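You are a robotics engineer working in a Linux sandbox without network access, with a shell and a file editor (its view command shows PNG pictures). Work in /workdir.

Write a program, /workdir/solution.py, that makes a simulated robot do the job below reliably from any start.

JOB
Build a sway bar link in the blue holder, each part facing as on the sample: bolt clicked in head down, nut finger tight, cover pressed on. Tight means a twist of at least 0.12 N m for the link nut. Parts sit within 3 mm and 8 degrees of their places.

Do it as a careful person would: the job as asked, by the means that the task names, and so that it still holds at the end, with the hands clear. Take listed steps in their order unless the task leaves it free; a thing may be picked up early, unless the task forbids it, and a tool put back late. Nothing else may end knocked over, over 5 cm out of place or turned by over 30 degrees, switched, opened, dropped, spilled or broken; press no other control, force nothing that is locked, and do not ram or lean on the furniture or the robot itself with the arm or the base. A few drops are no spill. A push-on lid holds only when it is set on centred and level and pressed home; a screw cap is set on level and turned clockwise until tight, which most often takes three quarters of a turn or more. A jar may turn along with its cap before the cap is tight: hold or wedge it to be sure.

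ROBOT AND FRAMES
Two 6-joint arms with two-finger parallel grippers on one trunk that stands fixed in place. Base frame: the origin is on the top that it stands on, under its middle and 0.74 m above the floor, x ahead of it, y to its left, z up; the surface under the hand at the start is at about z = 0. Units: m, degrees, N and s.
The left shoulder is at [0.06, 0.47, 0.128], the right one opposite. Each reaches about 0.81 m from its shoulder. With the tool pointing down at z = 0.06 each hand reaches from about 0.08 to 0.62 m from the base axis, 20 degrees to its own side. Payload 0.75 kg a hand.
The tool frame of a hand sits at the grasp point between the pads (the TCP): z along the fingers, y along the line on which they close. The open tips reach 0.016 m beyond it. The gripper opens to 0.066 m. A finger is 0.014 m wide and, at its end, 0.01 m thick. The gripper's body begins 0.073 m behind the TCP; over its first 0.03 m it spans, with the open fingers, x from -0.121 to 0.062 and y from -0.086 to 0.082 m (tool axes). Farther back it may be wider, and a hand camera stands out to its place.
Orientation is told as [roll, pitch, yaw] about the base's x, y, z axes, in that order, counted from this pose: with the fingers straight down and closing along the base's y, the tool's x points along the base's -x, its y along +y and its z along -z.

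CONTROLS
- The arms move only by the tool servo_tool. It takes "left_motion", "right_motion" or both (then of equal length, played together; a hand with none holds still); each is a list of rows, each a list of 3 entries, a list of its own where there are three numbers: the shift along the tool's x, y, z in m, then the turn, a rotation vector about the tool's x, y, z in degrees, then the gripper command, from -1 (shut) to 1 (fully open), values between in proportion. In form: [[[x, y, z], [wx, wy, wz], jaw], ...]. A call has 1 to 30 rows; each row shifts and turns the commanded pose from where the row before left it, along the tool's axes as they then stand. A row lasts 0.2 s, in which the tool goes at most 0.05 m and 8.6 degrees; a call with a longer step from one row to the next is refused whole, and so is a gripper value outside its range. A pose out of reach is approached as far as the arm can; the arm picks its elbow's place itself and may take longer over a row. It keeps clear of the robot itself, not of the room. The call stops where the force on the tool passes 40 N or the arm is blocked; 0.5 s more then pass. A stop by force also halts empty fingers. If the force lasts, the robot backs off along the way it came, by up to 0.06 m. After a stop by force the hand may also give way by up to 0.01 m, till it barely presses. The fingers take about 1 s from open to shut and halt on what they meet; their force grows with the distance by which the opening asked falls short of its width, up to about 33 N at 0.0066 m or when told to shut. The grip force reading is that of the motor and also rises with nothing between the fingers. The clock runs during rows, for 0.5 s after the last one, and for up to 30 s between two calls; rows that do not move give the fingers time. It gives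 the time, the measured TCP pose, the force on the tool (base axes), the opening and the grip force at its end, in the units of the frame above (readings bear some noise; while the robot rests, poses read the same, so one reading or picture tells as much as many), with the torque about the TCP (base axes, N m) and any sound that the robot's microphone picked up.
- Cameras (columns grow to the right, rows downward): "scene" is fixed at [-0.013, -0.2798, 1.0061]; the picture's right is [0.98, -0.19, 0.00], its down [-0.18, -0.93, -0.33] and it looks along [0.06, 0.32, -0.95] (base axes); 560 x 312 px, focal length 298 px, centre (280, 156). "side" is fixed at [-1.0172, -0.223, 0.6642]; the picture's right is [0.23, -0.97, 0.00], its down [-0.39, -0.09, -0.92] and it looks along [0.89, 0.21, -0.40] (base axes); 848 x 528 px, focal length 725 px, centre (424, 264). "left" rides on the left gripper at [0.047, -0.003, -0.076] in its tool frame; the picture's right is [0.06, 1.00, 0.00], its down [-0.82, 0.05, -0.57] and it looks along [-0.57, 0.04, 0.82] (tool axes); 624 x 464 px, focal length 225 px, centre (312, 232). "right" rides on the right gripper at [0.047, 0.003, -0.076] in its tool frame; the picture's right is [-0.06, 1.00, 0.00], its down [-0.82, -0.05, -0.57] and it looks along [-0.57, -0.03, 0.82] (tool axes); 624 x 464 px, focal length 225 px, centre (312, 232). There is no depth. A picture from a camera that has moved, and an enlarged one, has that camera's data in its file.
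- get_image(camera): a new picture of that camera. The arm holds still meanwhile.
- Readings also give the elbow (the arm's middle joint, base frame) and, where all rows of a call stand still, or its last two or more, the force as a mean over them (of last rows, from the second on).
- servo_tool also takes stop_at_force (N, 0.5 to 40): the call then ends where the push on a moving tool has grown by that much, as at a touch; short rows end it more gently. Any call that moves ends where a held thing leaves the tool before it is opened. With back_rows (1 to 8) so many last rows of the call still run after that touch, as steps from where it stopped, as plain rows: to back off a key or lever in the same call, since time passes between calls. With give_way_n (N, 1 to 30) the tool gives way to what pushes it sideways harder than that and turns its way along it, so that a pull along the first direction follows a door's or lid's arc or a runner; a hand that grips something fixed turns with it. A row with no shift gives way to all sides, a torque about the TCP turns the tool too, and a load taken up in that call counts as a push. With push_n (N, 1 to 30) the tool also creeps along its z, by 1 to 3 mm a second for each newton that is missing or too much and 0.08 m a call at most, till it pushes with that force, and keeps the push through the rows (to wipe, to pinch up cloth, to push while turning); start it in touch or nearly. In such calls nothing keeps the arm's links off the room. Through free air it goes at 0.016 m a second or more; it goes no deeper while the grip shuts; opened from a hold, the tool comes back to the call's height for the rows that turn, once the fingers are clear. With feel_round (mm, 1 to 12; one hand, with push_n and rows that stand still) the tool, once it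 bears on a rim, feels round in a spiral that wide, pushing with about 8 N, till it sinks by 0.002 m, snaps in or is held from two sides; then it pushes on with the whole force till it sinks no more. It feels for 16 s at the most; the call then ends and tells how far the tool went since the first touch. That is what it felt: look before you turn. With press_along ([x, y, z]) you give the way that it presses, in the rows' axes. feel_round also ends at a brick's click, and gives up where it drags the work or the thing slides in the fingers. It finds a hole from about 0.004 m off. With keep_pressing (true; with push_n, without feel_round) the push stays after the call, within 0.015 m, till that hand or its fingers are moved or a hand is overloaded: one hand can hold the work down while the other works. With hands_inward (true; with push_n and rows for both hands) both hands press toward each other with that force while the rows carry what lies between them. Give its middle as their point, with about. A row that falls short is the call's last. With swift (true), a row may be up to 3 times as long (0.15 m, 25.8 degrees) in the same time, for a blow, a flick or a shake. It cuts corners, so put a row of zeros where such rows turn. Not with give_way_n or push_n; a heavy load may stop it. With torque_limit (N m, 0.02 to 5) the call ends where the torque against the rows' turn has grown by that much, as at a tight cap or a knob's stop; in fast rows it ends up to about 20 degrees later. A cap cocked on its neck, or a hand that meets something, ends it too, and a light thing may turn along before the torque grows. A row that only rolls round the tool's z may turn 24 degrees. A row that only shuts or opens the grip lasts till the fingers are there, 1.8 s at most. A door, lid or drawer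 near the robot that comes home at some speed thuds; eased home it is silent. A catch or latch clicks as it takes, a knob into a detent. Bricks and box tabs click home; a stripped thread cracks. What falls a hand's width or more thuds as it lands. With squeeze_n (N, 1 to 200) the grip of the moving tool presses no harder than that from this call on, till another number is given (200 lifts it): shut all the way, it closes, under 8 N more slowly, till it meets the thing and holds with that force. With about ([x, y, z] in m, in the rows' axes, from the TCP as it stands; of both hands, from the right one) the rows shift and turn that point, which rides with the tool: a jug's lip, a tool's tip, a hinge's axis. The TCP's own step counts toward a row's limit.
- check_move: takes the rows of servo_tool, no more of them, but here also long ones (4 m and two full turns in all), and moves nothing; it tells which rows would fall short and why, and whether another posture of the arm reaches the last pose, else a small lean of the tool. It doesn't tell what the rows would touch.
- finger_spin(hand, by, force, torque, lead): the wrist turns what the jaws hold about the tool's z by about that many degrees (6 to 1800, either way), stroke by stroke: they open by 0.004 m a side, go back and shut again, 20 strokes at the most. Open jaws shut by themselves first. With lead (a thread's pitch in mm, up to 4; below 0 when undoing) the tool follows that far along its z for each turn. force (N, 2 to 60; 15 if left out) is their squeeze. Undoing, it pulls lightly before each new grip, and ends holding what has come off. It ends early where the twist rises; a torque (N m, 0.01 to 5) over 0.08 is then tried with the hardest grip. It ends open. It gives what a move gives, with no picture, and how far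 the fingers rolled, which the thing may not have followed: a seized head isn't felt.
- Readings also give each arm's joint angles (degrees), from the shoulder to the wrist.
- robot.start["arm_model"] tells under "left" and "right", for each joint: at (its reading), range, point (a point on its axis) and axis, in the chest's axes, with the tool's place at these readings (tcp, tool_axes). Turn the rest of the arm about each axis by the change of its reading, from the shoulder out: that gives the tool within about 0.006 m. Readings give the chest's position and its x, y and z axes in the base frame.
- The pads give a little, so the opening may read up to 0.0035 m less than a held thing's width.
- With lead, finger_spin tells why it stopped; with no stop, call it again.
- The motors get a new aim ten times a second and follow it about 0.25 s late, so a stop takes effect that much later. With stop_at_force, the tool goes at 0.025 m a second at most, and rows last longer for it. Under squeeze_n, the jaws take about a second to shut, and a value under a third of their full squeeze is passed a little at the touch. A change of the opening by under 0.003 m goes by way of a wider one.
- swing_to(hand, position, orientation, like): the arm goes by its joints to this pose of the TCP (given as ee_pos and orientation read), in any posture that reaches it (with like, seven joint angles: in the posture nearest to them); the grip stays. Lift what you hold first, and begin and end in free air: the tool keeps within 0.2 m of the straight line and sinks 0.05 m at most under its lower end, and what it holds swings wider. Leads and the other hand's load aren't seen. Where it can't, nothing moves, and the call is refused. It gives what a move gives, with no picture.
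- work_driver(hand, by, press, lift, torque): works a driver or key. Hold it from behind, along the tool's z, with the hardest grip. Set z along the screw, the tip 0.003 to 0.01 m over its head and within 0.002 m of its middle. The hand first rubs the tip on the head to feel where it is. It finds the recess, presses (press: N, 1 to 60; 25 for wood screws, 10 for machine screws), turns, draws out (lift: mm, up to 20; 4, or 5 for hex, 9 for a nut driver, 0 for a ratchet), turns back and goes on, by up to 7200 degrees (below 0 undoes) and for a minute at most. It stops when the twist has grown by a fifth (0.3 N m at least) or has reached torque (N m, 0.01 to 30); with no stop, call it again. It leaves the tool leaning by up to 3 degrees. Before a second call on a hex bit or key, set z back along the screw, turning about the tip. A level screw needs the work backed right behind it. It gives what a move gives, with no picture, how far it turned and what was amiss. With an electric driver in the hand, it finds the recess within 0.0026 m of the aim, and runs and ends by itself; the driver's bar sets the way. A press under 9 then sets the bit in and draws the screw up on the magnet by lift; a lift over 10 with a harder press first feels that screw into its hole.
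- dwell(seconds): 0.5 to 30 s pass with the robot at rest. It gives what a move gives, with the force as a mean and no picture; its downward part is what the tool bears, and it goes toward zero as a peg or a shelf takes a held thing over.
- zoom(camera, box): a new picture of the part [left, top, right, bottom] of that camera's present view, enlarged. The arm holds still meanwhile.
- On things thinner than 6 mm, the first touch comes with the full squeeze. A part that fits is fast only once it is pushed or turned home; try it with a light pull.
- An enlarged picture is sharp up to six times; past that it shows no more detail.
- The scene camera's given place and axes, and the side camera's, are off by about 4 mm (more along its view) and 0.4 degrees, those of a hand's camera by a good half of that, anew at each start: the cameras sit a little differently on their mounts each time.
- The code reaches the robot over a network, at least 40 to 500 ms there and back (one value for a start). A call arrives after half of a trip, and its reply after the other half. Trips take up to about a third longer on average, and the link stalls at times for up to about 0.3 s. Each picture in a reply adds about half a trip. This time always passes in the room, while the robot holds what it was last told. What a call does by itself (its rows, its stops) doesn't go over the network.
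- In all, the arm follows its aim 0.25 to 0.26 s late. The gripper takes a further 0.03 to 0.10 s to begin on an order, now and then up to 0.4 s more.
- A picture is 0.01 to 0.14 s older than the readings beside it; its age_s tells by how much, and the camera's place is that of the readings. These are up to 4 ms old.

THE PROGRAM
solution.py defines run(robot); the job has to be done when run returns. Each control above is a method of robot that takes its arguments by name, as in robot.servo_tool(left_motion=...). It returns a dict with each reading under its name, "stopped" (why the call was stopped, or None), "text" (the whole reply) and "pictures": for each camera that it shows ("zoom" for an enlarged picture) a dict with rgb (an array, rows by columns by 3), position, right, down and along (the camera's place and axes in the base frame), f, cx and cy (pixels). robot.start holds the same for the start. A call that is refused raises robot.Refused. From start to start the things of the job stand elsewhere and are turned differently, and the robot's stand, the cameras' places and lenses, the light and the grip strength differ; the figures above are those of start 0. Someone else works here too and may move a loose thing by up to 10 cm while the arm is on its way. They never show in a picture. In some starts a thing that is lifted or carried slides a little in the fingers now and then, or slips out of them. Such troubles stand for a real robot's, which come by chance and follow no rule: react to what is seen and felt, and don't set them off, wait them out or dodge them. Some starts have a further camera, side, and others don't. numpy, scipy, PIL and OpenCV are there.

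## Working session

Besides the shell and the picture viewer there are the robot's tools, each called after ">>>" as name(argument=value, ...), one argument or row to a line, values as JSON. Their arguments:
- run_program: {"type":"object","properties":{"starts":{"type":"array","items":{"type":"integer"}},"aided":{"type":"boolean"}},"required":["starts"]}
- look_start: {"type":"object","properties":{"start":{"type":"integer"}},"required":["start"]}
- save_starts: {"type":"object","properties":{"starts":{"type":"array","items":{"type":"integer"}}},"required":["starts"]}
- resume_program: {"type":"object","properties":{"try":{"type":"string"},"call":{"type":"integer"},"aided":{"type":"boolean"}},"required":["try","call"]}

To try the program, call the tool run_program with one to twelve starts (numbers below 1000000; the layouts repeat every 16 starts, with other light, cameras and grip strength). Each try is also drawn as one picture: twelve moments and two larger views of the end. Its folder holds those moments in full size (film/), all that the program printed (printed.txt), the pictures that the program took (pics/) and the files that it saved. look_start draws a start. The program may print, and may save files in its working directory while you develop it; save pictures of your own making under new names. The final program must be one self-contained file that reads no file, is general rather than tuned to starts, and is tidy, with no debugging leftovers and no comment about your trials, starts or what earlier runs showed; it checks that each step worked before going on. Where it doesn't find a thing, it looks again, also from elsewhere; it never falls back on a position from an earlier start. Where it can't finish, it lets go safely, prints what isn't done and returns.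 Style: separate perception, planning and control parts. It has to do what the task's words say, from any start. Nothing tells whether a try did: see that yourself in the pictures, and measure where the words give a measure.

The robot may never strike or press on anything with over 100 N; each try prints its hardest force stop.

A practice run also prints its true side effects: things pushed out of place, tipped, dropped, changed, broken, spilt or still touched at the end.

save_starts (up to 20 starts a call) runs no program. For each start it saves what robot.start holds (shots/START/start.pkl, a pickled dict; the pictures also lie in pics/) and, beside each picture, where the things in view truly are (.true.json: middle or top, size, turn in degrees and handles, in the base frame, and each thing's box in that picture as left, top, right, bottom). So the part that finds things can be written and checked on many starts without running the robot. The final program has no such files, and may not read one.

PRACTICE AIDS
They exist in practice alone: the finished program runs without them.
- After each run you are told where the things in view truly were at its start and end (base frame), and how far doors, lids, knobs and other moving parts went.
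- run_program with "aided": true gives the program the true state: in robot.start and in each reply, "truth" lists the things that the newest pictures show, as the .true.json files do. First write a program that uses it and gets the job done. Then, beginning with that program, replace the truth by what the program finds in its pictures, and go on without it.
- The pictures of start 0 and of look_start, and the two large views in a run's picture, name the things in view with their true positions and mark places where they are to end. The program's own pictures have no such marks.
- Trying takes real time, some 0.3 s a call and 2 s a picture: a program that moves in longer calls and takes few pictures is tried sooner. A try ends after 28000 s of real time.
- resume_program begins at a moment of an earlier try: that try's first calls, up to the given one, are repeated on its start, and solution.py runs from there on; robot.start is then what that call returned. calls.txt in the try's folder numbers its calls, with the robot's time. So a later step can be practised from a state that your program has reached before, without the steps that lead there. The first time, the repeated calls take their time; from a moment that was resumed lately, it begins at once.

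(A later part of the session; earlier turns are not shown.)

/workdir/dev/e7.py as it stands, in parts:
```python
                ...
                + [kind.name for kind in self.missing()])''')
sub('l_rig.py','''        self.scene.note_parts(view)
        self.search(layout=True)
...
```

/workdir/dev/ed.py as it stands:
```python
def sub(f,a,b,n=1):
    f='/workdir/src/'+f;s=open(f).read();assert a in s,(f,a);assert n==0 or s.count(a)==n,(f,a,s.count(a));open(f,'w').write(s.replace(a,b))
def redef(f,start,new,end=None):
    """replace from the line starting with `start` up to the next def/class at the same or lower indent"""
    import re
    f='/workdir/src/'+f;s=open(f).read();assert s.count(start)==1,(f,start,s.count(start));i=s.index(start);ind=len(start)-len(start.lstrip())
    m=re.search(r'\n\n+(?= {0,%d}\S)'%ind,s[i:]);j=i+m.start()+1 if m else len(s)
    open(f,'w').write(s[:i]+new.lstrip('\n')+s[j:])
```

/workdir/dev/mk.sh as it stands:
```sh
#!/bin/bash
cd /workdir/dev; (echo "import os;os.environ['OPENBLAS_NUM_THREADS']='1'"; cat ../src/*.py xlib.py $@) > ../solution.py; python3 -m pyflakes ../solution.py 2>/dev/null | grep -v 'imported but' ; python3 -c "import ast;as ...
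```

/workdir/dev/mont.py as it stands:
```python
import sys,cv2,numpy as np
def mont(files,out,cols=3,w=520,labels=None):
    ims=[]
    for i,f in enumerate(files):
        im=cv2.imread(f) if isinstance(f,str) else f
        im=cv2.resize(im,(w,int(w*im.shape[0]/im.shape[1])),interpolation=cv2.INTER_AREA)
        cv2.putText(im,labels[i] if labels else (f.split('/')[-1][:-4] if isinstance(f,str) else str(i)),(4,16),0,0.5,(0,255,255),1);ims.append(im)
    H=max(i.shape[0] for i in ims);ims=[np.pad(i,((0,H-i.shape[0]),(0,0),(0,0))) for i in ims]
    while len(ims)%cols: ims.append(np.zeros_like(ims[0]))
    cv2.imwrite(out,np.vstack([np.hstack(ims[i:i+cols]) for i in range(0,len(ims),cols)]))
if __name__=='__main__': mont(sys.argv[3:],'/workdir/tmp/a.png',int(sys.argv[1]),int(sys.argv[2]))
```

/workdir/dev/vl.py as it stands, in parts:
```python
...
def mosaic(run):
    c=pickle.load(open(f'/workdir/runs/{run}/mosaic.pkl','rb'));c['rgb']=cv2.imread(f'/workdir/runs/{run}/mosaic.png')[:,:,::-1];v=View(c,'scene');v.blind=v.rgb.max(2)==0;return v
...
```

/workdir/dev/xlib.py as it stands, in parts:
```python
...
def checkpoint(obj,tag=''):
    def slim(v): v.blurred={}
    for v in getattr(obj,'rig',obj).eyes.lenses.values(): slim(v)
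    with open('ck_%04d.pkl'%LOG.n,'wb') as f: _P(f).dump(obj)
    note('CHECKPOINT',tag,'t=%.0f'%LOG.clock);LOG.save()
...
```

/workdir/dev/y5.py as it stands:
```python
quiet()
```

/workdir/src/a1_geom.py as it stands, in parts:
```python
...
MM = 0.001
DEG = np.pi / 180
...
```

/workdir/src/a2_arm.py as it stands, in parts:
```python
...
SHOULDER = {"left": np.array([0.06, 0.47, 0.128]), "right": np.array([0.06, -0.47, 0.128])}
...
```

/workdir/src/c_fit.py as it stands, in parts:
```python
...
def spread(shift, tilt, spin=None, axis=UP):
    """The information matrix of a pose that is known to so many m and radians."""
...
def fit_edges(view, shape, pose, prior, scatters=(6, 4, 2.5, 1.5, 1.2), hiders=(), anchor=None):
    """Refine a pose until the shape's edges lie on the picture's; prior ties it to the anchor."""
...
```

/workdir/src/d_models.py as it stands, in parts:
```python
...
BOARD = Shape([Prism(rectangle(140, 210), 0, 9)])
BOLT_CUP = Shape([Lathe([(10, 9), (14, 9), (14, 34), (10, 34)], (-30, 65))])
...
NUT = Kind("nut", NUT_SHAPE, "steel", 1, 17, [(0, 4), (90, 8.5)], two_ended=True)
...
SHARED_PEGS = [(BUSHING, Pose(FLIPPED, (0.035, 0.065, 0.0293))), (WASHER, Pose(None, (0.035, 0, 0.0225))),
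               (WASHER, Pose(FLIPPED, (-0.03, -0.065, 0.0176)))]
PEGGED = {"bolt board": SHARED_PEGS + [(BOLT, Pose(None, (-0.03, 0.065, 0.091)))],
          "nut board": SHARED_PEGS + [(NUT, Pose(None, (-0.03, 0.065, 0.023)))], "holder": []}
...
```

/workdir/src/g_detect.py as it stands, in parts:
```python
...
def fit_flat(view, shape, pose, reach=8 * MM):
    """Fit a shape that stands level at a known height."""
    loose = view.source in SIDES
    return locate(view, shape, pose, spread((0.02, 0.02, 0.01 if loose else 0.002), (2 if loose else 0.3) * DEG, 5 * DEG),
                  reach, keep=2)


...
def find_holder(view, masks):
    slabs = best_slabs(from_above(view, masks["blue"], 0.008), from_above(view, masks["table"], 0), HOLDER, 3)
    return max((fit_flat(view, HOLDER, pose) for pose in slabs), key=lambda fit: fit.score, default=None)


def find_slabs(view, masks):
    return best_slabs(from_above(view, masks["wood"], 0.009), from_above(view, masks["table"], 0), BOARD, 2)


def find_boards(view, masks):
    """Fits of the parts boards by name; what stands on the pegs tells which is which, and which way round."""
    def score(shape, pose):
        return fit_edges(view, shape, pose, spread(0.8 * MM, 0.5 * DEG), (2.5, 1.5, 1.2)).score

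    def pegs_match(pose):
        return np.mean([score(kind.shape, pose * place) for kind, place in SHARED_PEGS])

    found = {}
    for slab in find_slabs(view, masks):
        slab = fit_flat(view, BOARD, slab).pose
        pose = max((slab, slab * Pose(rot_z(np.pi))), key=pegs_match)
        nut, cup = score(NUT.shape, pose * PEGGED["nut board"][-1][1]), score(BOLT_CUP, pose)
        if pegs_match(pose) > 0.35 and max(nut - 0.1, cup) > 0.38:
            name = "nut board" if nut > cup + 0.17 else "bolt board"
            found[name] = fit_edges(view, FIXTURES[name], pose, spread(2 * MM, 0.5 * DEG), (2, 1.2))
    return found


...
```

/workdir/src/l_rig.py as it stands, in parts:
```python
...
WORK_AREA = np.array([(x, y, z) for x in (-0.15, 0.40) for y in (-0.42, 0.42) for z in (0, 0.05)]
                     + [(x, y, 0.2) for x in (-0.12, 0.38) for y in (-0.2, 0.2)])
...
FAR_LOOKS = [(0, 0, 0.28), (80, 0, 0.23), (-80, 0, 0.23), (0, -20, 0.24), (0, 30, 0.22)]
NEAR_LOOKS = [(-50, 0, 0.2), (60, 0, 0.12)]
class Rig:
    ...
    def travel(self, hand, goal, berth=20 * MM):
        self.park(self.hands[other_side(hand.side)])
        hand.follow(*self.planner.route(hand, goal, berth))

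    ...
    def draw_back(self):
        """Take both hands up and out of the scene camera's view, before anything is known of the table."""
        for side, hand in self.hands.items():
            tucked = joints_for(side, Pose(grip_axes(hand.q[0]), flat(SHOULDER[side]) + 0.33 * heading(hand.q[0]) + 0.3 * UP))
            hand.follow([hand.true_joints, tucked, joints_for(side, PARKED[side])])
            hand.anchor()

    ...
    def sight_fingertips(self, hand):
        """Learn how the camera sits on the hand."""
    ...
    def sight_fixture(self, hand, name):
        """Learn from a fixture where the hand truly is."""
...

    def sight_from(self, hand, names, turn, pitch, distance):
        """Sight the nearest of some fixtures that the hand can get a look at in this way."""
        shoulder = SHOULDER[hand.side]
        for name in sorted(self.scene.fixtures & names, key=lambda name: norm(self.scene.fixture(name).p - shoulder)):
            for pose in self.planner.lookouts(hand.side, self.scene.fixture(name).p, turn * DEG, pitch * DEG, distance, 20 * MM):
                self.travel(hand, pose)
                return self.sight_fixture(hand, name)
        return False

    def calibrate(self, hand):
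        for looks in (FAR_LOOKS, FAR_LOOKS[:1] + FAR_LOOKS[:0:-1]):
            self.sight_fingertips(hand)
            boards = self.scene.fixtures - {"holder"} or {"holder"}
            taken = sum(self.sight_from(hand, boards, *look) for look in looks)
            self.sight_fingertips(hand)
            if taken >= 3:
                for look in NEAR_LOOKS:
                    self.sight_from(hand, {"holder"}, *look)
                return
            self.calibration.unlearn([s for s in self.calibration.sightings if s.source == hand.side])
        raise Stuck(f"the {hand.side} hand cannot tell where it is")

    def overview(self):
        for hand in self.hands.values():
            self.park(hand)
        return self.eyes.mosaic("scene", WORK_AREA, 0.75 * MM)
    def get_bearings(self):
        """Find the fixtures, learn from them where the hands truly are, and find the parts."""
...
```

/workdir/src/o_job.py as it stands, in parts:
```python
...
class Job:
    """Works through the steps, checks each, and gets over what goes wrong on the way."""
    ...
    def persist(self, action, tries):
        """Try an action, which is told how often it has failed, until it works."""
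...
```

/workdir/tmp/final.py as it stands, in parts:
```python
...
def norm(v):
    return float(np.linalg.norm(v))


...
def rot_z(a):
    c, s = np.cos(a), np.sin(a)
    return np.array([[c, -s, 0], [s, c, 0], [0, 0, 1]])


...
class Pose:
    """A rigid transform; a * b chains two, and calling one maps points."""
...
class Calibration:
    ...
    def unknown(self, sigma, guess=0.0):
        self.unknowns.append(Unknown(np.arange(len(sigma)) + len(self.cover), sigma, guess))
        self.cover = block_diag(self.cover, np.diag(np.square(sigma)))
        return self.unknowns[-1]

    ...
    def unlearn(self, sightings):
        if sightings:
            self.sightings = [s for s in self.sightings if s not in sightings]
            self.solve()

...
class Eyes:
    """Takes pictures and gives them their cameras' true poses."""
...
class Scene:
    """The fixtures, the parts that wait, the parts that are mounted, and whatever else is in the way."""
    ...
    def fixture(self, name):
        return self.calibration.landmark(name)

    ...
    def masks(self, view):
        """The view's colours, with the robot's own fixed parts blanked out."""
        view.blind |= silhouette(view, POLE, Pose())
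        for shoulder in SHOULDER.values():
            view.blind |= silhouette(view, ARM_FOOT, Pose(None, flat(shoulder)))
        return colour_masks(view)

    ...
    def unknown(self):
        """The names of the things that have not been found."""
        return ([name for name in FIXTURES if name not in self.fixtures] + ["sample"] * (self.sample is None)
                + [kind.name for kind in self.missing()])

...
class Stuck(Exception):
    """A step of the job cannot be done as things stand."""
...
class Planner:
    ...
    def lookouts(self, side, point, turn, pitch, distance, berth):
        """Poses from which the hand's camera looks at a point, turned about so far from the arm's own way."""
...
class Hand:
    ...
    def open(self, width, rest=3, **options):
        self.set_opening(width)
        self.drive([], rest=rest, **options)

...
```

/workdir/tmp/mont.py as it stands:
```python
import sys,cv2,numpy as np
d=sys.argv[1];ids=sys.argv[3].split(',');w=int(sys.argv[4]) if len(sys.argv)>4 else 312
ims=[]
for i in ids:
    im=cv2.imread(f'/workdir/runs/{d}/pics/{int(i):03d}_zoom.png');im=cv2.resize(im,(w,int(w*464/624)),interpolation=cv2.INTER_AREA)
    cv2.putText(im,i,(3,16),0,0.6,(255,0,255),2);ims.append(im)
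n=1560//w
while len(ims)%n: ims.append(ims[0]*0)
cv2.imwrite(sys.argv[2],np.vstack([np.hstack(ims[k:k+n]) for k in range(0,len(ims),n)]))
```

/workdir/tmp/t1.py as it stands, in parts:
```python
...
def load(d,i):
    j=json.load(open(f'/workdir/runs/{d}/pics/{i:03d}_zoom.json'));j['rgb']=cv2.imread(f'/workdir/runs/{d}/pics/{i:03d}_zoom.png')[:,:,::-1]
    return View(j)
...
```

```bash
cd /workdir/dev; sed -n '/^def remosaic/,/^def [a-z]*(/p' vl.py | head -40; cat > ../tmp/t2.py <<'E'
import sys;sys.path.insert(0,'/workdir/dev')
from vl import *
from multiprocessing import Pool
def note(*a): pass
class FakeLink:
    """replays the scene pictures of a try"""
    def __init__(s,d):
        s.d=d;s.files=sorted(f[:-4] for f in os.listdir(f'/workdir/runs/{d}/pics') if f.endswith('png') and not f.startswith('000'))
    def pic(s,n):
        c=json.load(open(f'/workdir/runs/{s.d}/pics/{n}.json'));c['rgb']=cv2.imread(f'/workdir/runs/{s.d}/pics/{n}.png')[:,:,::-1];return c
    def __call__(s,fn,**k):
        p=s.pic(s.files.pop(0));return {'pictures':{'scene':p,'zoom':p}}
class Cal:
    def adopt(s,v): return v
def first(d):
    e=Eyes.__new__(Eyes);e.link=FakeLink(d);e.calibration=Cal();e.hands={}
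    return e.mosaic('scene',WORK_AREA,0.75*MM)
def go(d):
    view=first(d);masks=Scene(None).masks(view);out=[]
    def score(shape, pose): return fit_edges(view, shape, pose, spread(0.8 * MM, 0.5 * DEG), (2.5, 1.5, 1.2)).score
    def pegs_match(pose): return np.mean([score(kind.shape, pose * place) for kind, place in SHARED_PEGS])
    for slab in find_slabs(view, masks):
        f = fit_flat(view, BOARD, slab);slab=f.pose
        pose = max((slab, slab * Pose(rot_z(np.pi))), key=pegs_match)
        nut, cup = score(NUT.shape, pose * PEGGED["nut board"][-1][1]), score(BOLT_CUP, pose)
        out.append('y%+.2f slab %.2f pegs %.2f/%.2f nut %.2f cup %.2f'%(pose.p[1],f.score,pegs_match(pose),pegs_match(pose*Pose(rot_z(np.pi))),nut,cup))
    h=find_holder(view,masks)
    return d,out,h and round(h.score,2)
if __name__=='__main__':
    ds=sorted(os.path.basename(p) for p in glob.glob('/workdir/runs/06[23]_*')+glob.glob('/workdir/runs/058_*')+glob.glob('/workdir/runs/061_start1*'))
    for r in Pool(6).imap(go,ds): print(*r)
E
OPENBLAS_NUM_THREADS=1 python3 ../tmp/t2.py; nproc
```

```text
def remosaic(run,rig,n0=None,points=None,detail=0.75*MM):
    L=log(run)
    if n0 is None: n0=min(n for n,e in L.items() if e['fn']=='get_image')
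    it=iter(range(n0,9999));cam=L[n0]['args']['camera']
    def link(control,**k):
        n=next(it);key,c=list(L[n]['r']['cams'].items())[0];c=dict(c);c['rgb']=cv2.imread(f'/workdir/runs/{run}/im_{n:04d}.png')[:,:,::-1];return {'pictures':{key:c}}
    rig.eyes.link=link
    if cam in SIDES: rig.hands[cam].width=0.066
    keep=rig.calibration.mounts['scene'].value.copy()
    if cam=='scene' and n0<15: rig.calibration.mounts['scene'].value[:]=0
    v=rig.eyes.mosaic(cam,WORK_AREA if points is None else points,detail);rig.calibration.mounts['scene'].value[:]=keep
    return rig.calibration.adopt(v)
def mos(s):
058_start164 ['y+0.17 slab 0.73 pegs 0.70/0.25 nut 0.71 cup 0.22', 'y-0.24 slab 0.83 pegs 0.78/0.23 nut 0.44 cup 0.55'] 0.53
058_start165 ['y+0.14 slab 0.81 pegs 0.69/0.23 nut 0.40 cup 0.59', 'y-0.29 slab 0.69 pegs 0.63/0.21 nut 0.66 cup 0.29'] 0.59
058_start166 ['y-0.12 slab 0.88 pegs 0.72/0.26 nut 0.78 cup 0.26', 'y+0.28 slab 0.71 pegs 0.76/0.27 nut 0.37 cup 0.55'] 0.65
058_start167 ['y+0.15 slab 0.63 pegs 0.63/0.20 nut 0.41 cup 0.55', 'y-0.31 slab 0.87 pegs 0.64/0.22 nut 0.77 cup 0.26'] 0.56
058_start168 ['y-0.18 slab 0.67 pegs 0.62/0.25 nut 0.68 cup 0.26', 'y+0.25 slab 0.69 pegs 0.75/0.23 nut 0.42 cup 0.56'] 0.49
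058_start169 ['y+0.17 slab 0.89 pegs 0.72/0.21 nut 0.41 cup 0.58', 'y-0.23 slab 0.77 pegs 0.58/0.22 nut 0.64 cup 0.21'] 0.64
058_start170 ['y-0.17 slab 0.79 pegs 0.60/0.24 nut 0.67 cup 0.22', 'y+0.27 slab 0.79 pegs 0.69/0.22 nut 0.42 cup 0.60'] 0.62
058_start171 ['y+0.17 slab 0.88 pegs 0.78/0.20 nut 0.44 cup 0.53', 'y-0.25 slab 0.71 pegs 0.62/0.20 nut 0.63 cup 0.21'] 0.5
058_start172 ['y+0.22 slab 0.84 pegs 0.78/0.25 nut 0.35 cup 0.56', 'y-0.16 slab 0.71 pegs 0.65/0.28 nut 0.69 cup 0.27'] 0.59
058_start173 ['y-0.22 slab 0.70 pegs 0.62/0.22 nut 0.72 cup 0.26', 'y+0.17 slab 0.63 pegs 0.65/0.18 nut 0.33 cup 0.60'] 0.54
061_start181 ['y+0.14 slab 0.72 pegs 0.67/0.26 nut 0.39 cup 0.56', 'y-0.30 slab 0.80 pegs 0.60/0.19 nut 0.68 cup 0.24'] 0.57
061_start182 ['y-0.12 slab 0.78 pegs 0.60/0.24 nut 0.74 cup 0.27', 'y+0.28 slab 0.83 pegs 0.72/0.21 nut 0.38 cup 0.60'] 0.61
061_start183 ['y+0.17 slab 0.74 pegs 0.72/0.25 nut 0.40 cup 0.55', 'y-0.29 slab 0.75 pegs 0.71/0.26 nut 0.77 cup 0.27'] 0.57
061_start184 ['y-0.19 slab 0.81 pegs 0.63/0.26 nut 0.72 cup 0.22', 'y+0.24 slab 0.87 pegs 0.74/0.26 nut 0.39 cup 0.55'] 0.5
061_start185 ['y+0.17 slab 0.78 pegs 0.76/0.22 nut 0.37 cup 0.53', 'y-0.23 slab 0.72 pegs 0.67/0.23 nut 0.72 cup 0.24'] 0.6
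061_start186 ['y-0.19 slab 0.72 pegs 0.61/0.24 nut 0.76 cup 0.27', 'y+0.25 slab 0.72 pegs 0.66/0.23 nut 0.37 cup 0.57'] 0.65
061_start187 ['y-0.25 slab 0.89 pegs 0.67/0.22 nut 0.81 cup 0.25', 'y+0.17 slab 0.80 pegs 0.67/0.18 nut 0.29 cup 0.55'] 0.63
061_start192 ['y-0.27 slab 0.86 pegs 0.69/0.22 nut 0.78 cup 0.22', 'y+0.16 slab 0.72 pegs 0.68/0.19 nut 0.31 cup 0.59'] 0.62
062_start224 ['y+0.16 slab 0.75 pegs 0.72/0.22 nut 0.43 cup 0.57', 'y-0.27 slab 0.83 pegs 0.67/0.28 nut 0.74 cup 0.25'] 0.66
062_start225 ['y+0.19 slab 0.89 pegs 0.74/0.25 nut 0.69 cup 0.22', 'y-0.21 slab 0.82 pegs 0.71/0.23 nut 0.41 cup 0.45'] 0.51
062_start226 ['y-0.19 slab 0.72 pegs 0.67/0.26 nut 0.66 cup 0.26', 'y+0.24 slab 0.82 pegs 0.72/0.21 nut 0.45 cup 0.59'] 0.59
062_start227 ['y+0.23 slab 0.90 pegs 0.75/0.26 nut 0.72 cup 0.27', 'y-0.18 slab 0.80 pegs 0.77/0.25 nut 0.37 cup 0.57'] 0.58
062_start228 ['y+0.16 slab 0.73 pegs 0.71/0.26 nut 0.73 cup 0.26', 'y-0.25 slab 0.69 pegs 0.78/0.21 nut 0.48 cup 0.56'] 0.49
062_start229 ['y+0.15 slab 0.82 pegs 0.68/0.21 nut 0.44 cup 0.55', 'y-0.29 slab 0.72 pegs 0.60/0.24 nut 0.72 cup 0.27'] 0.62
062_start230 ['y-0.11 slab 0.63 pegs 0.54/0.21 nut 0.63 cup 0.23', 'y+0.29 slab 0.78 pegs 0.65/0.19 nut 0.32 cup 0.59'] 0.58
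062_start231 ['y+0.16 slab 0.86 pegs 0.75/0.23 nut 0.45 cup 0.57', 'y-0.30 slab 0.70 pegs 0.66/0.24 nut 0.67 cup 0.25'] 0.61
062_start232 ['y-0.18 slab 0.89 pegs 0.78/0.27 nut 0.72 cup 0.23', 'y+0.25 slab 0.80 pegs 0.79/0.24 nut 0.39 cup 0.56'] 0.51
062_start233 ['y-0.23 slab 0.91 pegs 0.74/0.25 nut 0.78 cup 0.25', 'y+0.17 slab 0.71 pegs 0.72/0.23 nut 0.41 cup 0.55'] 0.61
062_start236 ['y+0.21 slab 0.89 pegs 0.73/0.20 nut 0.44 cup 0.55', 'y-0.17 slab 0.71 pegs 0.53/0.22 nut 0.65 cup 0.23'] 0.52
062_start239 ['y-0.14 slab 0.74 pegs 0.72/0.25 nut 0.74 cup 0.28', 'y+0.28 slab 0.75 pegs 0.73/0.26 nut 0.37 cup 0.60'] 0.55
063_start234 ['y+0.26 slab 0.64 pegs 0.61/0.18 nut 0.27 cup 0.56', 'y-0.18 slab 0.59 pegs 0.53/0.22 nut 0.64 cup 0.22'] 0.64
063_start235 ['y-0.24 slab 0.80 pegs 0.64/0.26 nut 0.73 cup 0.26', 'y+0.18 slab 0.77 pegs 0.73/0.26 nut 0.39 cup 0.56'] 0.54
063_start237 ['y-0.23 slab 0.74 pegs 0.58/0.21 nut 0.70 cup 0.24', 'y+0.17 slab 0.65 pegs 0.63/0.17 nut 0.29 cup 0.56'] 0.58
063_start238 ['y-0.22 slab 0.77 pegs 0.70/0.23 nut 0.73 cup 0.29', 'y+0.21 slab 0.80 pegs 0.70/0.20 nut 0.42 cup 0.58'] 0.61
063_start240 ['y+0.17 slab 0.71 pegs 0.71/0.20 nut 0.46 cup 0.57', 'y-0.25 slab 0.54 pegs 0.47/0.22 nut 0.44 cup 0.17'] 0.5
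063_start241 ['y+0.19 slab 0.89 pegs 0.74/0.24 nut 0.82 cup 0.29', 'y-0.21 slab 0.83 pegs 0.66/0.20 nut 0.27 cup 0.47'] 0.59
063_start243 ['y+0.22 slab 0.91 pegs 0.80/0.23 nut 0.76 cup 0.24', 'y-0.19 slab 0.84 pegs 0.69/0.21 nut 0.43 cup 0.56'] 0.55
063_start245 ['y+0.14 slab 0.78 pegs 0.76/0.25 nut 0.37 cup 0.57', 'y-0.30 slab 0.71 pegs 0.71/0.23 nut 0.69 cup 0.23'] 0.5
063_start246 ['y-0.11 slab 0.84 pegs 0.65/0.24 nut 0.77 cup 0.21', 'y+0.29 slab 0.76 pegs 0.70/0.22 nut 0.44 cup 0.59'] 0.62
063_start247 ['y+0.16 slab 0.58 pegs 0.65/0.16 nut 0.34 cup 0.60', 'y-0.29 slab 0.83 pegs 0.74/0.23 nut 0.81 cup 0.25'] 0.56
063_start252 ['y+0.21 slab 0.91 pegs 0.81/0.23 nut 0.42 cup 0.58', 'y-0.17 slab 0.69 pegs 0.62/0.25 nut 0.67 cup 0.26'] 0.63
063_start255 ['y-0.13 slab 0.75 pegs 0.76/0.23 nut 0.71 cup 0.16', 'y+0.29 slab 0.80 pegs 0.75/0.22 nut 0.38 cup 0.55'] 0.5
2
```

```bash
cd /workdir/dev; python3 - <<'E'
from ed import *
sub('g_detect.py','''        if pegs_match(pose) > 0.35 and max(nut - 0.1, cup) > 0.38:
            name = "nut board" if nut > cup + 0.17 else "bolt board"
''','''        name, evidence = ("nut board", nut) if nut > cup + 0.17 else ("bolt board", cup)
        if pegs_match(pose) > 0.35 and evidence > 0.38:
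''')
redef('l_rig.py','    def sight_from(self','''
    def sight_from(self, hand, names, turn, pitch, distance):
        """Sight the first of some fixtures that the hand can get a look at in this way."""
        for name in (name for name in names if name in self.scene.fixtures):
            for pose in self.planner.lookouts(hand.side, self.scene.fixture(name).p, turn * DEG, pitch * DEG, distance, 20 * MM):
                self.travel(hand, pose)
                return self.sight_fixture(hand, name)
        return False
''')
redef('l_rig.py','    def calibrate(self','''
    def calibrate(self, hand):
        """Learn where a hand truly is from several looks at the nearer board, or else at any fixture."""
        shoulder = SHOULDER[hand.side]
        boards = sorted(self.scene.fixtures - {"holder"}, key=lambda name: norm(self.scene.fixture(name).p - shoulder))
        for names, looks in ((boards, FAR_LOOKS), (boards + ["holder"], FAR_LOOKS[:1] + FAR_LOOKS[:0:-1])):
            self.sight_fingertips(hand)
            taken = sum(self.sight_from(hand, names, *look) for look in looks)
            self.sight_fingertips(hand)
            if taken >= 3:
                for look in NEAR_LOOKS:
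                    self.sight_from(hand, ["holder"], *look)
                return
            self.calibration.unlearn([s for s in self.calibration.sightings if s.source == hand.side])
        raise Stuck(f"the {hand.side} hand cannot tell where it is")
''')
E
cat > y10.py <<'E'
_fb=find_boards
def find_boards(view,masks):
    f=_fb(view,masks)
    if view.source=='scene': f.pop('nut board' if int(os.getcwd().split('start')[-1])%2==0 else 'bolt board',None)
    return f
def main(robot):
    job=Job(robot)
    job.rig.draw_back()
    job.persist(lambda failures: job.rig.get_bearings(), 3)
    print(job.scene.unknown(),{n:(job.scene.fixture(n).p*1000).round(1) for n in job.scene.fixtures})
    for side,name in (('left','holder'),('right','holder')):
        job.rig.sight_from(job.rig.hands[side],[name],20,10,0.16)
    checkpoint(job,'bearings')
E
./mk.sh y5.py y10.py
```

```text
(no output)
```

>>> run_program(
  starts=[240,247,226],
)

```text
start 240: the program ran to its end; ended at 200 s after 90 calls; force stops 0; side effects: none; picture: runs/065_start240/film.png
truly, at the start (base frame, m): dished washer middle [0.058, 0.124, 0.023], turned -73.0 degrees; red bushing middle [-0.071, 0.221, 0.014], turned -158.0 degrees; red bushing middle [0.008, -0.259, 0.029], turned -66.0 degrees; dished washer middle [0.154, -0.267, 0.018], turned -66.0 degrees; black spacer middle [0.097, -0.028, 0.036], turned 175.0 degrees; dished washer middle [0.068, -0.233, 0.023], turned -66.0 degrees; red bushing middle [0.056, -0.181, 0.01], turned 121.0 degrees; red bushing middle [0.12, 0.143, 0.029], turned -73.0 degrees; dished washer middle [-0.023, 0.167, 0.018], turned -73.0 degrees; long link bolt middle [0.101, 0.205, 0.091], turned -73.0 degrees; link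 nut middle [0.034, -0.319, 0.023], turned -66.0 degrees; yellow nut cover middle [0.074, -0.344, 0.018], turned -62.0 degrees; grease tube middle [0.49, 0.31, 0.075], turned -96.0 degrees; sample link middle [0.29, -0.14, 0.094], turned -90.0 degrees; sample sign middle [0.29, -0.265, 0.023], turned -90.0 degrees; washer fluid jug middle [0.49, -0.52, 0.135], turned -82.0 degrees
truly, at the end (base frame, m): dished washer middle [0.058, 0.124, 0.023], turned -73.0 degrees; red bushing middle [-0.071, 0.221, 0.014], turned -158.0 degrees; red bushing middle [0.008, -0.259, 0.029], turned -66.0 degrees; dished washer middle [0.154, -0.267, 0.018], turned -66.0 degrees; black spacer middle [0.097, -0.028, 0.036], turned 175.0 degrees; dished washer middle [0.068, -0.233, 0.023], turned -66.0 degrees; red bushing middle [0.056, -0.181, 0.01], turned 121.0 degrees; red bushing middle [0.12, 0.143, 0.029], turned -73.0 degrees; dished washer middle [-0.023, 0.167, 0.018], turned -73.0 degrees; long link bolt middle [0.101, 0.205, 0.091], turned -73.0 degrees; link nut middle [0.034, -0.319, 0.023], turned -66.0 degrees; yellow nut cover middle [0.074, -0.344, 0.018], turned -62.0 degrees; nut board middle [0.082, -0.265, 0.013], turned -66.0 degrees; sample link middle [0.29, -0.14, 0.094], turned -90.0 degrees; sample sign middle [0.29, -0.265, 0.023], turned -90.0 degrees; bolt board middle [0.048, 0.158, 0.017], turned -73.0 degrees
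[] {'nut board': array([  86.7, -267.8,    0. ]), 'bolt board': array([ 49.6, 155. ,   0. ]), 'holder': array([ 74.6, -52.8,   0. ])}

start 247: the program ran to its end; ended at 175 s after 68 calls; force stops 0; side effects: none; picture: runs/065_start247/film.png
truly, at the start (base frame, m): dished washer middle [0.192, 0.128, 0.023], turned -70.0 degrees; red bushing middle [0.087, 0.22, 0.013], turned -145.0 degrees; red bushing middle [0.046, -0.245, 0.029], turned -108.0 degrees; dished washer middle [0.15, -0.346, 0.018], turned -108.0 degrees; black spacer middle [0.215, -0.086, 0.028], turned 139.0 degrees; dished washer middle [0.108, -0.265, 0.023], turned -108.0 degrees; red bushing middle [0.091, -0.087, 0.018], turned 58.0 degrees; red bushing middle [0.253, 0.15, 0.029], turned -70.0 degrees; dished washer middle [0.108, 0.167, 0.018], turned -70.0 degrees; long link bolt middle [0.231, 0.211, 0.091], turned -70.0 degrees; link nut middle [0.026, -0.307, 0.023], turned -108.0 degrees; yellow nut cover middle [0.115, -0.155, 0.009], turned 145.0 degrees; sample link middle [0.29, -0.14, 0.094], turned -90.0 degrees; sample sign middle [0.29, -0.265, 0.023], turned -90.0 degrees; bolt board middle [0.18, 0.161, 0.017], turned -70.0 degrees; nut board middle [0.097, -0.298, 0.013], turned -108.0 degrees
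truly, at the end (base frame, m): dished washer middle [0.192, 0.128, 0.023], turned -70.0 degrees; red bushing middle [0.087, 0.22, 0.013], turned -145.0 degrees; red bushing middle [0.046, -0.245, 0.029], turned -108.0 degrees; dished washer middle [0.15, -0.346, 0.018], turned -108.0 degrees; black spacer middle [0.215, -0.086, 0.028], turned 139.0 degrees; dished washer middle [0.108, -0.265, 0.023], turned -108.0 degrees; red bushing middle [0.091, -0.087, 0.018], turned 58.0 degrees; red bushing middle [0.253, 0.15, 0.029], turned -70.0 degrees; dished washer middle [0.108, 0.167, 0.018], turned -70.0 degrees; long link bolt middle [0.231, 0.211, 0.091], turned -70.0 degrees; link nut middle [0.026, -0.307, 0.023], turned -108.0 degrees; yellow nut cover middle [0.115, -0.155, 0.009], turned 145.0 degrees; sample link middle [0.29, -0.14, 0.094], turned -90.0 degrees; nut board middle [0.097, -0.298, 0.013], turned -108.0 degrees; sample sign middle [0.29, -0.265, 0.023], turned -90.0 degrees; bolt board middle [0.18, 0.161, 0.017], turned -70.0 degrees
[] {'holder': array([ 78.5, -46.9,   0. ]), 'nut board': array([ 107.7, -294.9,    0. ]), 'bolt board': array([186.4, 164.1,   0. ])}

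start 226: the program ran to its end; ended at 167 s after 86 calls; force stops 0; side effects: none; picture: runs/065_start226/film.png
truly, at the start (base frame, m): dished washer middle [0.22, 0.199, 0.023], turned -91.0 degrees; red bushing middle [0.158, 0.321, 0.013], turned -36.0 degrees; red bushing middle [0.025, -0.16, 0.029], turned -89.0 degrees; dished washer middle [0.157, -0.222, 0.018], turned -89.0 degrees; black spacer middle [0.201, 0.361, 0.028], turned -152.0 degrees; dished washer middle [0.09, -0.158, 0.023], turned -89.0 degrees; red bushing middle [0.252, 0.042, 0.01], turned 127.0 degrees; red bushing middle [0.285, 0.198, 0.029], turned -91.0 degrees; dished washer middle [0.156, 0.266, 0.018], turned -91.0 degrees; long link bolt middle [0.286, 0.263, 0.091], turned -91.0 degrees; link nut middle [0.027, -0.225, 0.023], turned -89.0 degrees; yellow nut cover middle [0.149, 0.029, 0.017], turned -130.0 degrees; sample link middle [0.34, -0.04, 0.094], turned -90.0 degrees; sample sign middle [0.34, -0.165, 0.023], turned -90.0 degrees; bolt board middle [0.221, 0.234, 0.017], turned -91.0 degrees; grease tube middle [0.54, 0.41, 0.075], turned -96.0 degrees
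truly, at the end (base frame, m): dished washer middle [0.22, 0.199, 0.023], turned -91.0 degrees; red bushing middle [0.158, 0.321, 0.013], turned -36.0 degrees; red bushing middle [0.025, -0.16, 0.029], turned -89.0 degrees; dished washer middle [0.157, -0.222, 0.018], turned -89.0 degrees; black spacer middle [0.201, 0.361, 0.028], turned -152.0 degrees; dished washer middle [0.09, -0.158, 0.023], turned -89.0 degrees; red bushing middle [0.252, 0.042, 0.01], turned 127.0 degrees; red bushing middle [0.285, 0.198, 0.029], turned -91.0 degrees; dished washer middle [0.156, 0.266, 0.018], turned -91.0 degrees; long link bolt middle [0.286, 0.263, 0.091], turned -91.0 degrees; link nut middle [0.027, -0.225, 0.023], turned -89.0 degrees; yellow nut cover middle [0.149, 0.029, 0.017], turned -130.0 degrees; sample link middle [0.34, -0.04, 0.094], turned -90.0 degrees; nut board middle [0.091, -0.193, 0.013], turned -89.0 degrees; bolt board middle [0.221, 0.234, 0.017], turned -91.0 degrees; sample sign middle [0.34, -0.165, 0.023], turned -90.0 degrees
[] {'nut board': array([  89.9, -195. ,    0. ]), 'holder': array([119.3,  49.2,   0. ]), 'bolt board': array([220. , 235.6,   0. ])}
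```

```bash
cd /workdir; for s in 240 247 226; do echo == $s; grep "fixture\|TROUBLE\|Error" runs/065_start$s/notes.txt | cut -c1-150; done
```

```text
== 240
[17] fixture left bolt board doubt 29.0 score 0.72 True 2.3480301721230172 [ 16.74 -21.67  -4.45  -0.28  -3.27  -2.11]
[19] fixture left bolt board doubt 1.5 score 0.74 True 1.5574573033384114 [ 0.96  1.71 -0.01  0.54 -0.37  0.06]
[21] fixture left bolt board doubt 0.9 score 0.72 True 0.8138327515096764 [-0.03  0.05  0.17  0.11 -0.25  0.01]
[23] fixture left bolt board doubt 1.9 score 0.75 True 1.5694454037286762 [ 0.2  -0.49  0.15 -0.33 -0.24 -0.  ]
[25] fixture left bolt board doubt 1.5 score 0.58 True 1.9773972239265967 [ 0.7  -0.14 -0.11  0.28 -0.08 -0.04]
[28] fixture left holder doubt 1.6 score 0.62 True 2.864135043326581 [ 0.44 -2.33  0.94 -0.42 -1.65  0.54]
[30] fixture left holder doubt 0.9 score 0.57 True 1.3880718846344073 [ 0.37 -0.05 -0.32 -0.28 -1.14  0.16]
[35] fixture right bolt board doubt 29.4 score 0.68 True 2.7499234823386223 [12.84 -9.7  -8.32 -2.95  0.16 -1.7 ]
[37] fixture right bolt board doubt 3.0 score 0.63 True 1.9378764093469312 [ 0.56  0.36 -1.41 -0.62  0.52 -0.11]
[41] fixture right holder doubt 28.6 score 0.63 True 1.4148882833137666 [13.07 -9.53 -8.39 -2.01 -0.08 -2.21]
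[43] fixture right bolt board doubt 5.4 score 0.63 True 2.9464755782398635 [-0.66  1.86  3.83 -0.45  1.25 -0.33]
[45] fixture right bolt board doubt 2.1 score 0.66 True 2.2003586303966185 [-0.04 -0.53  1.   -0.51 -0.34  0.05]
[47] fixture right holder doubt 0.8 score 0.51 True 3.36881517952398 [ 2.44 -0.02 -2.8   1.22 -1.27  0.2 ]
[49] fixture right holder doubt 0.6 score 0.54 True 2.5083001925952035 [-0.38 -1.05  4.15 -0.2   1.1  -0.01]
[52] fixture right holder doubt 0.5 score 0.58 True 3.8364958897207972 [ 1.29  1.84 -3.92  1.34 -1.7  -0.04]
[54] fixture right holder doubt 0.4 score 0.63 True 2.1541466184723235 [ 0.03  1.03 -1.43 -0.67 -1.64 -0.03]
[86] fixture left holder doubt 0.6 score 0.56 True 3.125022923106192 [-0.2  -3.02 -2.   -0.9   0.22 -0.08]
[90] fixture right holder doubt 0.4 score 0.62 True 1.8719477550505033 [-0.4   1.08 -1.95  0.36 -1.43  0.02]
== 247
[16] fixture left nut board doubt 28.6 score 0.66 True 1.2393647375228272 [-15.08  -2.79  -5.99   0.69   3.33   1.26]
[20] fixture left holder doubt 28.8 score 0.65 True 1.4776084206621398 [-24.66  -1.57  -6.55  -0.73   2.45  -0.89]
[22] fixture left nut board doubt 5.3 score 0.62 True 2.927144185632033 [ 7.78 -2.19  0.77  0.83  0.44  1.2 ]
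[24] fixture left holder doubt 1.4 score 0.52 True 1.924791608831243 [ 0.71  0.35 -2.87  0.49 -1.32 -0.23]
[26] fixture left holder doubt 1.3 score 0.55 True 2.2874334056032954 [ 1.41  1.23  0.9   0.88  0.53 -0.4 ]
[28] fixture left holder doubt 0.9 score 0.55 True 3.3398943101589094 [-1.19  0.8  -3.66  0.44 -0.65 -0.11]
[31] fixture left holder doubt 0.7 score 0.62 True 1.948880009029757 [ 0.4  -0.03 -1.09 -0.32 -1.42 -0.14]
[33] fixture left holder doubt 0.6 score 0.57 True 2.2696780793821585 [ 1.14 -0.27 -1.1   0.13 -1.16 -0.02]
[38] fixture right nut board doubt 27.2 score 0.74 True 2.0040024943047317 [ 25.01 -31.06  -3.86  -4.03  -2.31  -1.06]
[40] fixture right nut board doubt 1.6 score 0.75 True 1.4075410455158974 [-1.82  0.43  0.69 -0.1   0.27 -0.01]
[42] fixture right nut board doubt 1.1 score 0.72 True 1.443447686214534 [ 1.62  0.19 -0.03  0.02 -0.22 -0.01]
[44] fixture right nut board doubt 0.9 score 0.75 True 2.1917104297903407 [-0.62 -0.8   0.14  0.16  0.04  0.01]
[46] fixture right nut board doubt 0.6 score 0.72 True 0.9900879363287116 [ 0.05  0.39 -0.38 -0.04  0.15 -0.02]
[49] fixture right holder doubt 1.9 score 0.57 True 2.979999338417758 [-1.81  0.12 -3.    1.44 -0.26 -0.6 ]
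[51] fixture right holder doubt 0.9 score 0.64 False 11.036000277889915 [ -0.13  -2.93  -6.42 -10.71  -0.79  -0.42]
[64] fixture left holder doubt 0.6 score 0.54 True 2.713056141763322 [ 1.28 -2.46 -2.42 -0.52 -1.3  -0.14]
[68] fixture right holder doubt 0.9 score 0.59 True 1.7794997819496876 [ 0.05  0.85 -0.33  0.38 -1.03 -0.24]
== 226
[15] fixture left bolt board doubt 28.9 score 0.72 True 1.6846543965870715 [-15.15 -24.82  -0.22  -2.8    1.57   1.83]
[17] fixture left bolt board doubt 1.6 score 0.73 True 1.5837893261807026 [ 0.31  1.46  0.16 -0.38  0.12  0.22]
[19] fixture left bolt board doubt 0.9 score 0.73 True 2.388856700160465 [ 1.32 -0.13  0.44  0.22 -0.48 -0.18]
[21] fixture left bolt board doubt 1.9 score 0.74 True 2.325548564554525 [ 0.36  0.92 -0.04 -0.13 -0.06  0.18]
[23] fixture left bolt board doubt 1.7 score 0.64 True 1.9827353268407388 [ 0.92 -1.02 -0.65  0.14 -0.29  0.12]
[26] fixture left holder doubt 1.6 score 0.55 True 1.7910284581452693 [-0.81 -0.77 -0.43  0.54 -1.36 -0.34]
[28] fixture left holder doubt 0.8 score 0.54 True 1.8367459963356825 [ 0.37  0.77  0.08 -0.08 -0.83  0.27]
[33] fixture right bolt board doubt 26.0 score 0.64 True 5.085046485865361 [-12.45   0.05  10.97   3.44   8.65  -4.52]
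[37] fixture right holder doubt 29.4 score 0.62 True 3.1444083052740766 [-34.33   5.33   3.88   2.5    6.98  -2.13]
[39] fixture right bolt board doubt 5.5 score 0.63 True 4.325594212338832 [ 7.57 -4.04  7.87  1.57  1.47 -0.89]
[41] fixture right holder doubt 1.3 score 0.51 True 2.920229108456303 [-1.15 -1.9  -4.69 -0.2  -1.09  0.15]
[43] fixture right holder doubt 0.8 score 0.47 True 3.5562933762375475 [-1.34  2.4  -3.26  0.27 -0.06  0.03]
[45] fixture right holder doubt 0.8 score 0.53 True 2.638354270703513 [-0.77  1.29 -6.15  0.48  0.53  0.25]
[48] fixture right holder doubt 0.7 score 0.53 True 1.6268039421381346 [-0.11  0.08 -2.08  0.22  0.03 -0.19]
[50] fixture right holder doubt 0.6 score 0.57 True 1.5576929956112615 [-0.35 -0.72  0.1   0.22 -0.81  0.21]
[82] fixture left holder doubt 0.6 score 0.60 True 3.0387711609886296 [-1.1  -0.64 -0.94 -0.43 -1.01 -0.1 ]
[86] fixture right holder doubt 0.5 score 0.58 True 5.89126849172264 [-2.22  2.12 -0.96  0.75 -0.36  0.19]
```

```bash
cd /workdir; python3 dev/final.py; diff tmp/solution_063.py solution.py
```

```text
2895 lines; longest 130
unused: []
unused local edges ['eye']
unused imports []
long []
992,993c992,993
<         if pegs_match(pose) > 0.35 and max(nut - 0.1, cup) > 0.38:
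<             name = "nut board" if nut > cup + 0.17 else "bolt board"
---
>         name, evidence = ("nut board", nut) if nut > cup + 0.17 else ("bolt board", cup)
>         if pegs_match(pose) > 0.35 and evidence > 0.38:
1077c1077
<     return [pose * Pose(rot_z(a * DEG)) for pose in poses for a in ((0, 20, 40) if kind is NUT else (0,))]
---
>     return [turned for pose in poses for turned in spins(kind.shape, pose)[::2]]
1082c1082
<     return [pose * Pose(rot_z(a * DEG)) for a in ((0, 20, -20) if shape is NUT.shape else (0,))]
---
>     return [pose * Pose(rot_z(a * DEG)) for a in (np.arange(-22.5, 31, 7.5) if shape is NUT.shape else [0])]
2324,2326c2324,2325
<         """Sight the nearest of some fixtures that the hand can get a look at in this way."""
<         shoulder = SHOULDER[hand.side]
<         for name in sorted(self.scene.fixtures & names, key=lambda name: norm(self.scene.fixture(name).p - shoulder)):
---
>         """Sight the first of some fixtures that the hand can get a look at in this way."""
>         for name in (name for name in names if name in self.scene.fixtures):
2333c2332,2335
<         for looks in (FAR_LOOKS, FAR_LOOKS[:1] + FAR_LOOKS[:0:-1]):
---
>         """Learn where a hand truly is from several looks at the nearer board, or else at any fixture."""
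>         shoulder = SHOULDER[hand.side]
>         boards = sorted(self.scene.fixtures - {"holder"}, key=lambda name: norm(self.scene.fixture(name).p - shoulder))
>         for names, looks in ((boards, FAR_LOOKS), (boards + ["holder"], FAR_LOOKS[:1] + FAR_LOOKS[:0:-1])):
2335,2336c2337
<             boards = self.scene.fixtures - {"holder"} or {"holder"}
<             taken = sum(self.sight_from(hand, boards, *look) for look in looks)
---
>             taken = sum(self.sight_from(hand, names, *look) for look in looks)
2340c2341
<                     self.sight_from(hand, {"holder"}, *look)
---
>                     self.sight_from(hand, ["holder"], *look)
```

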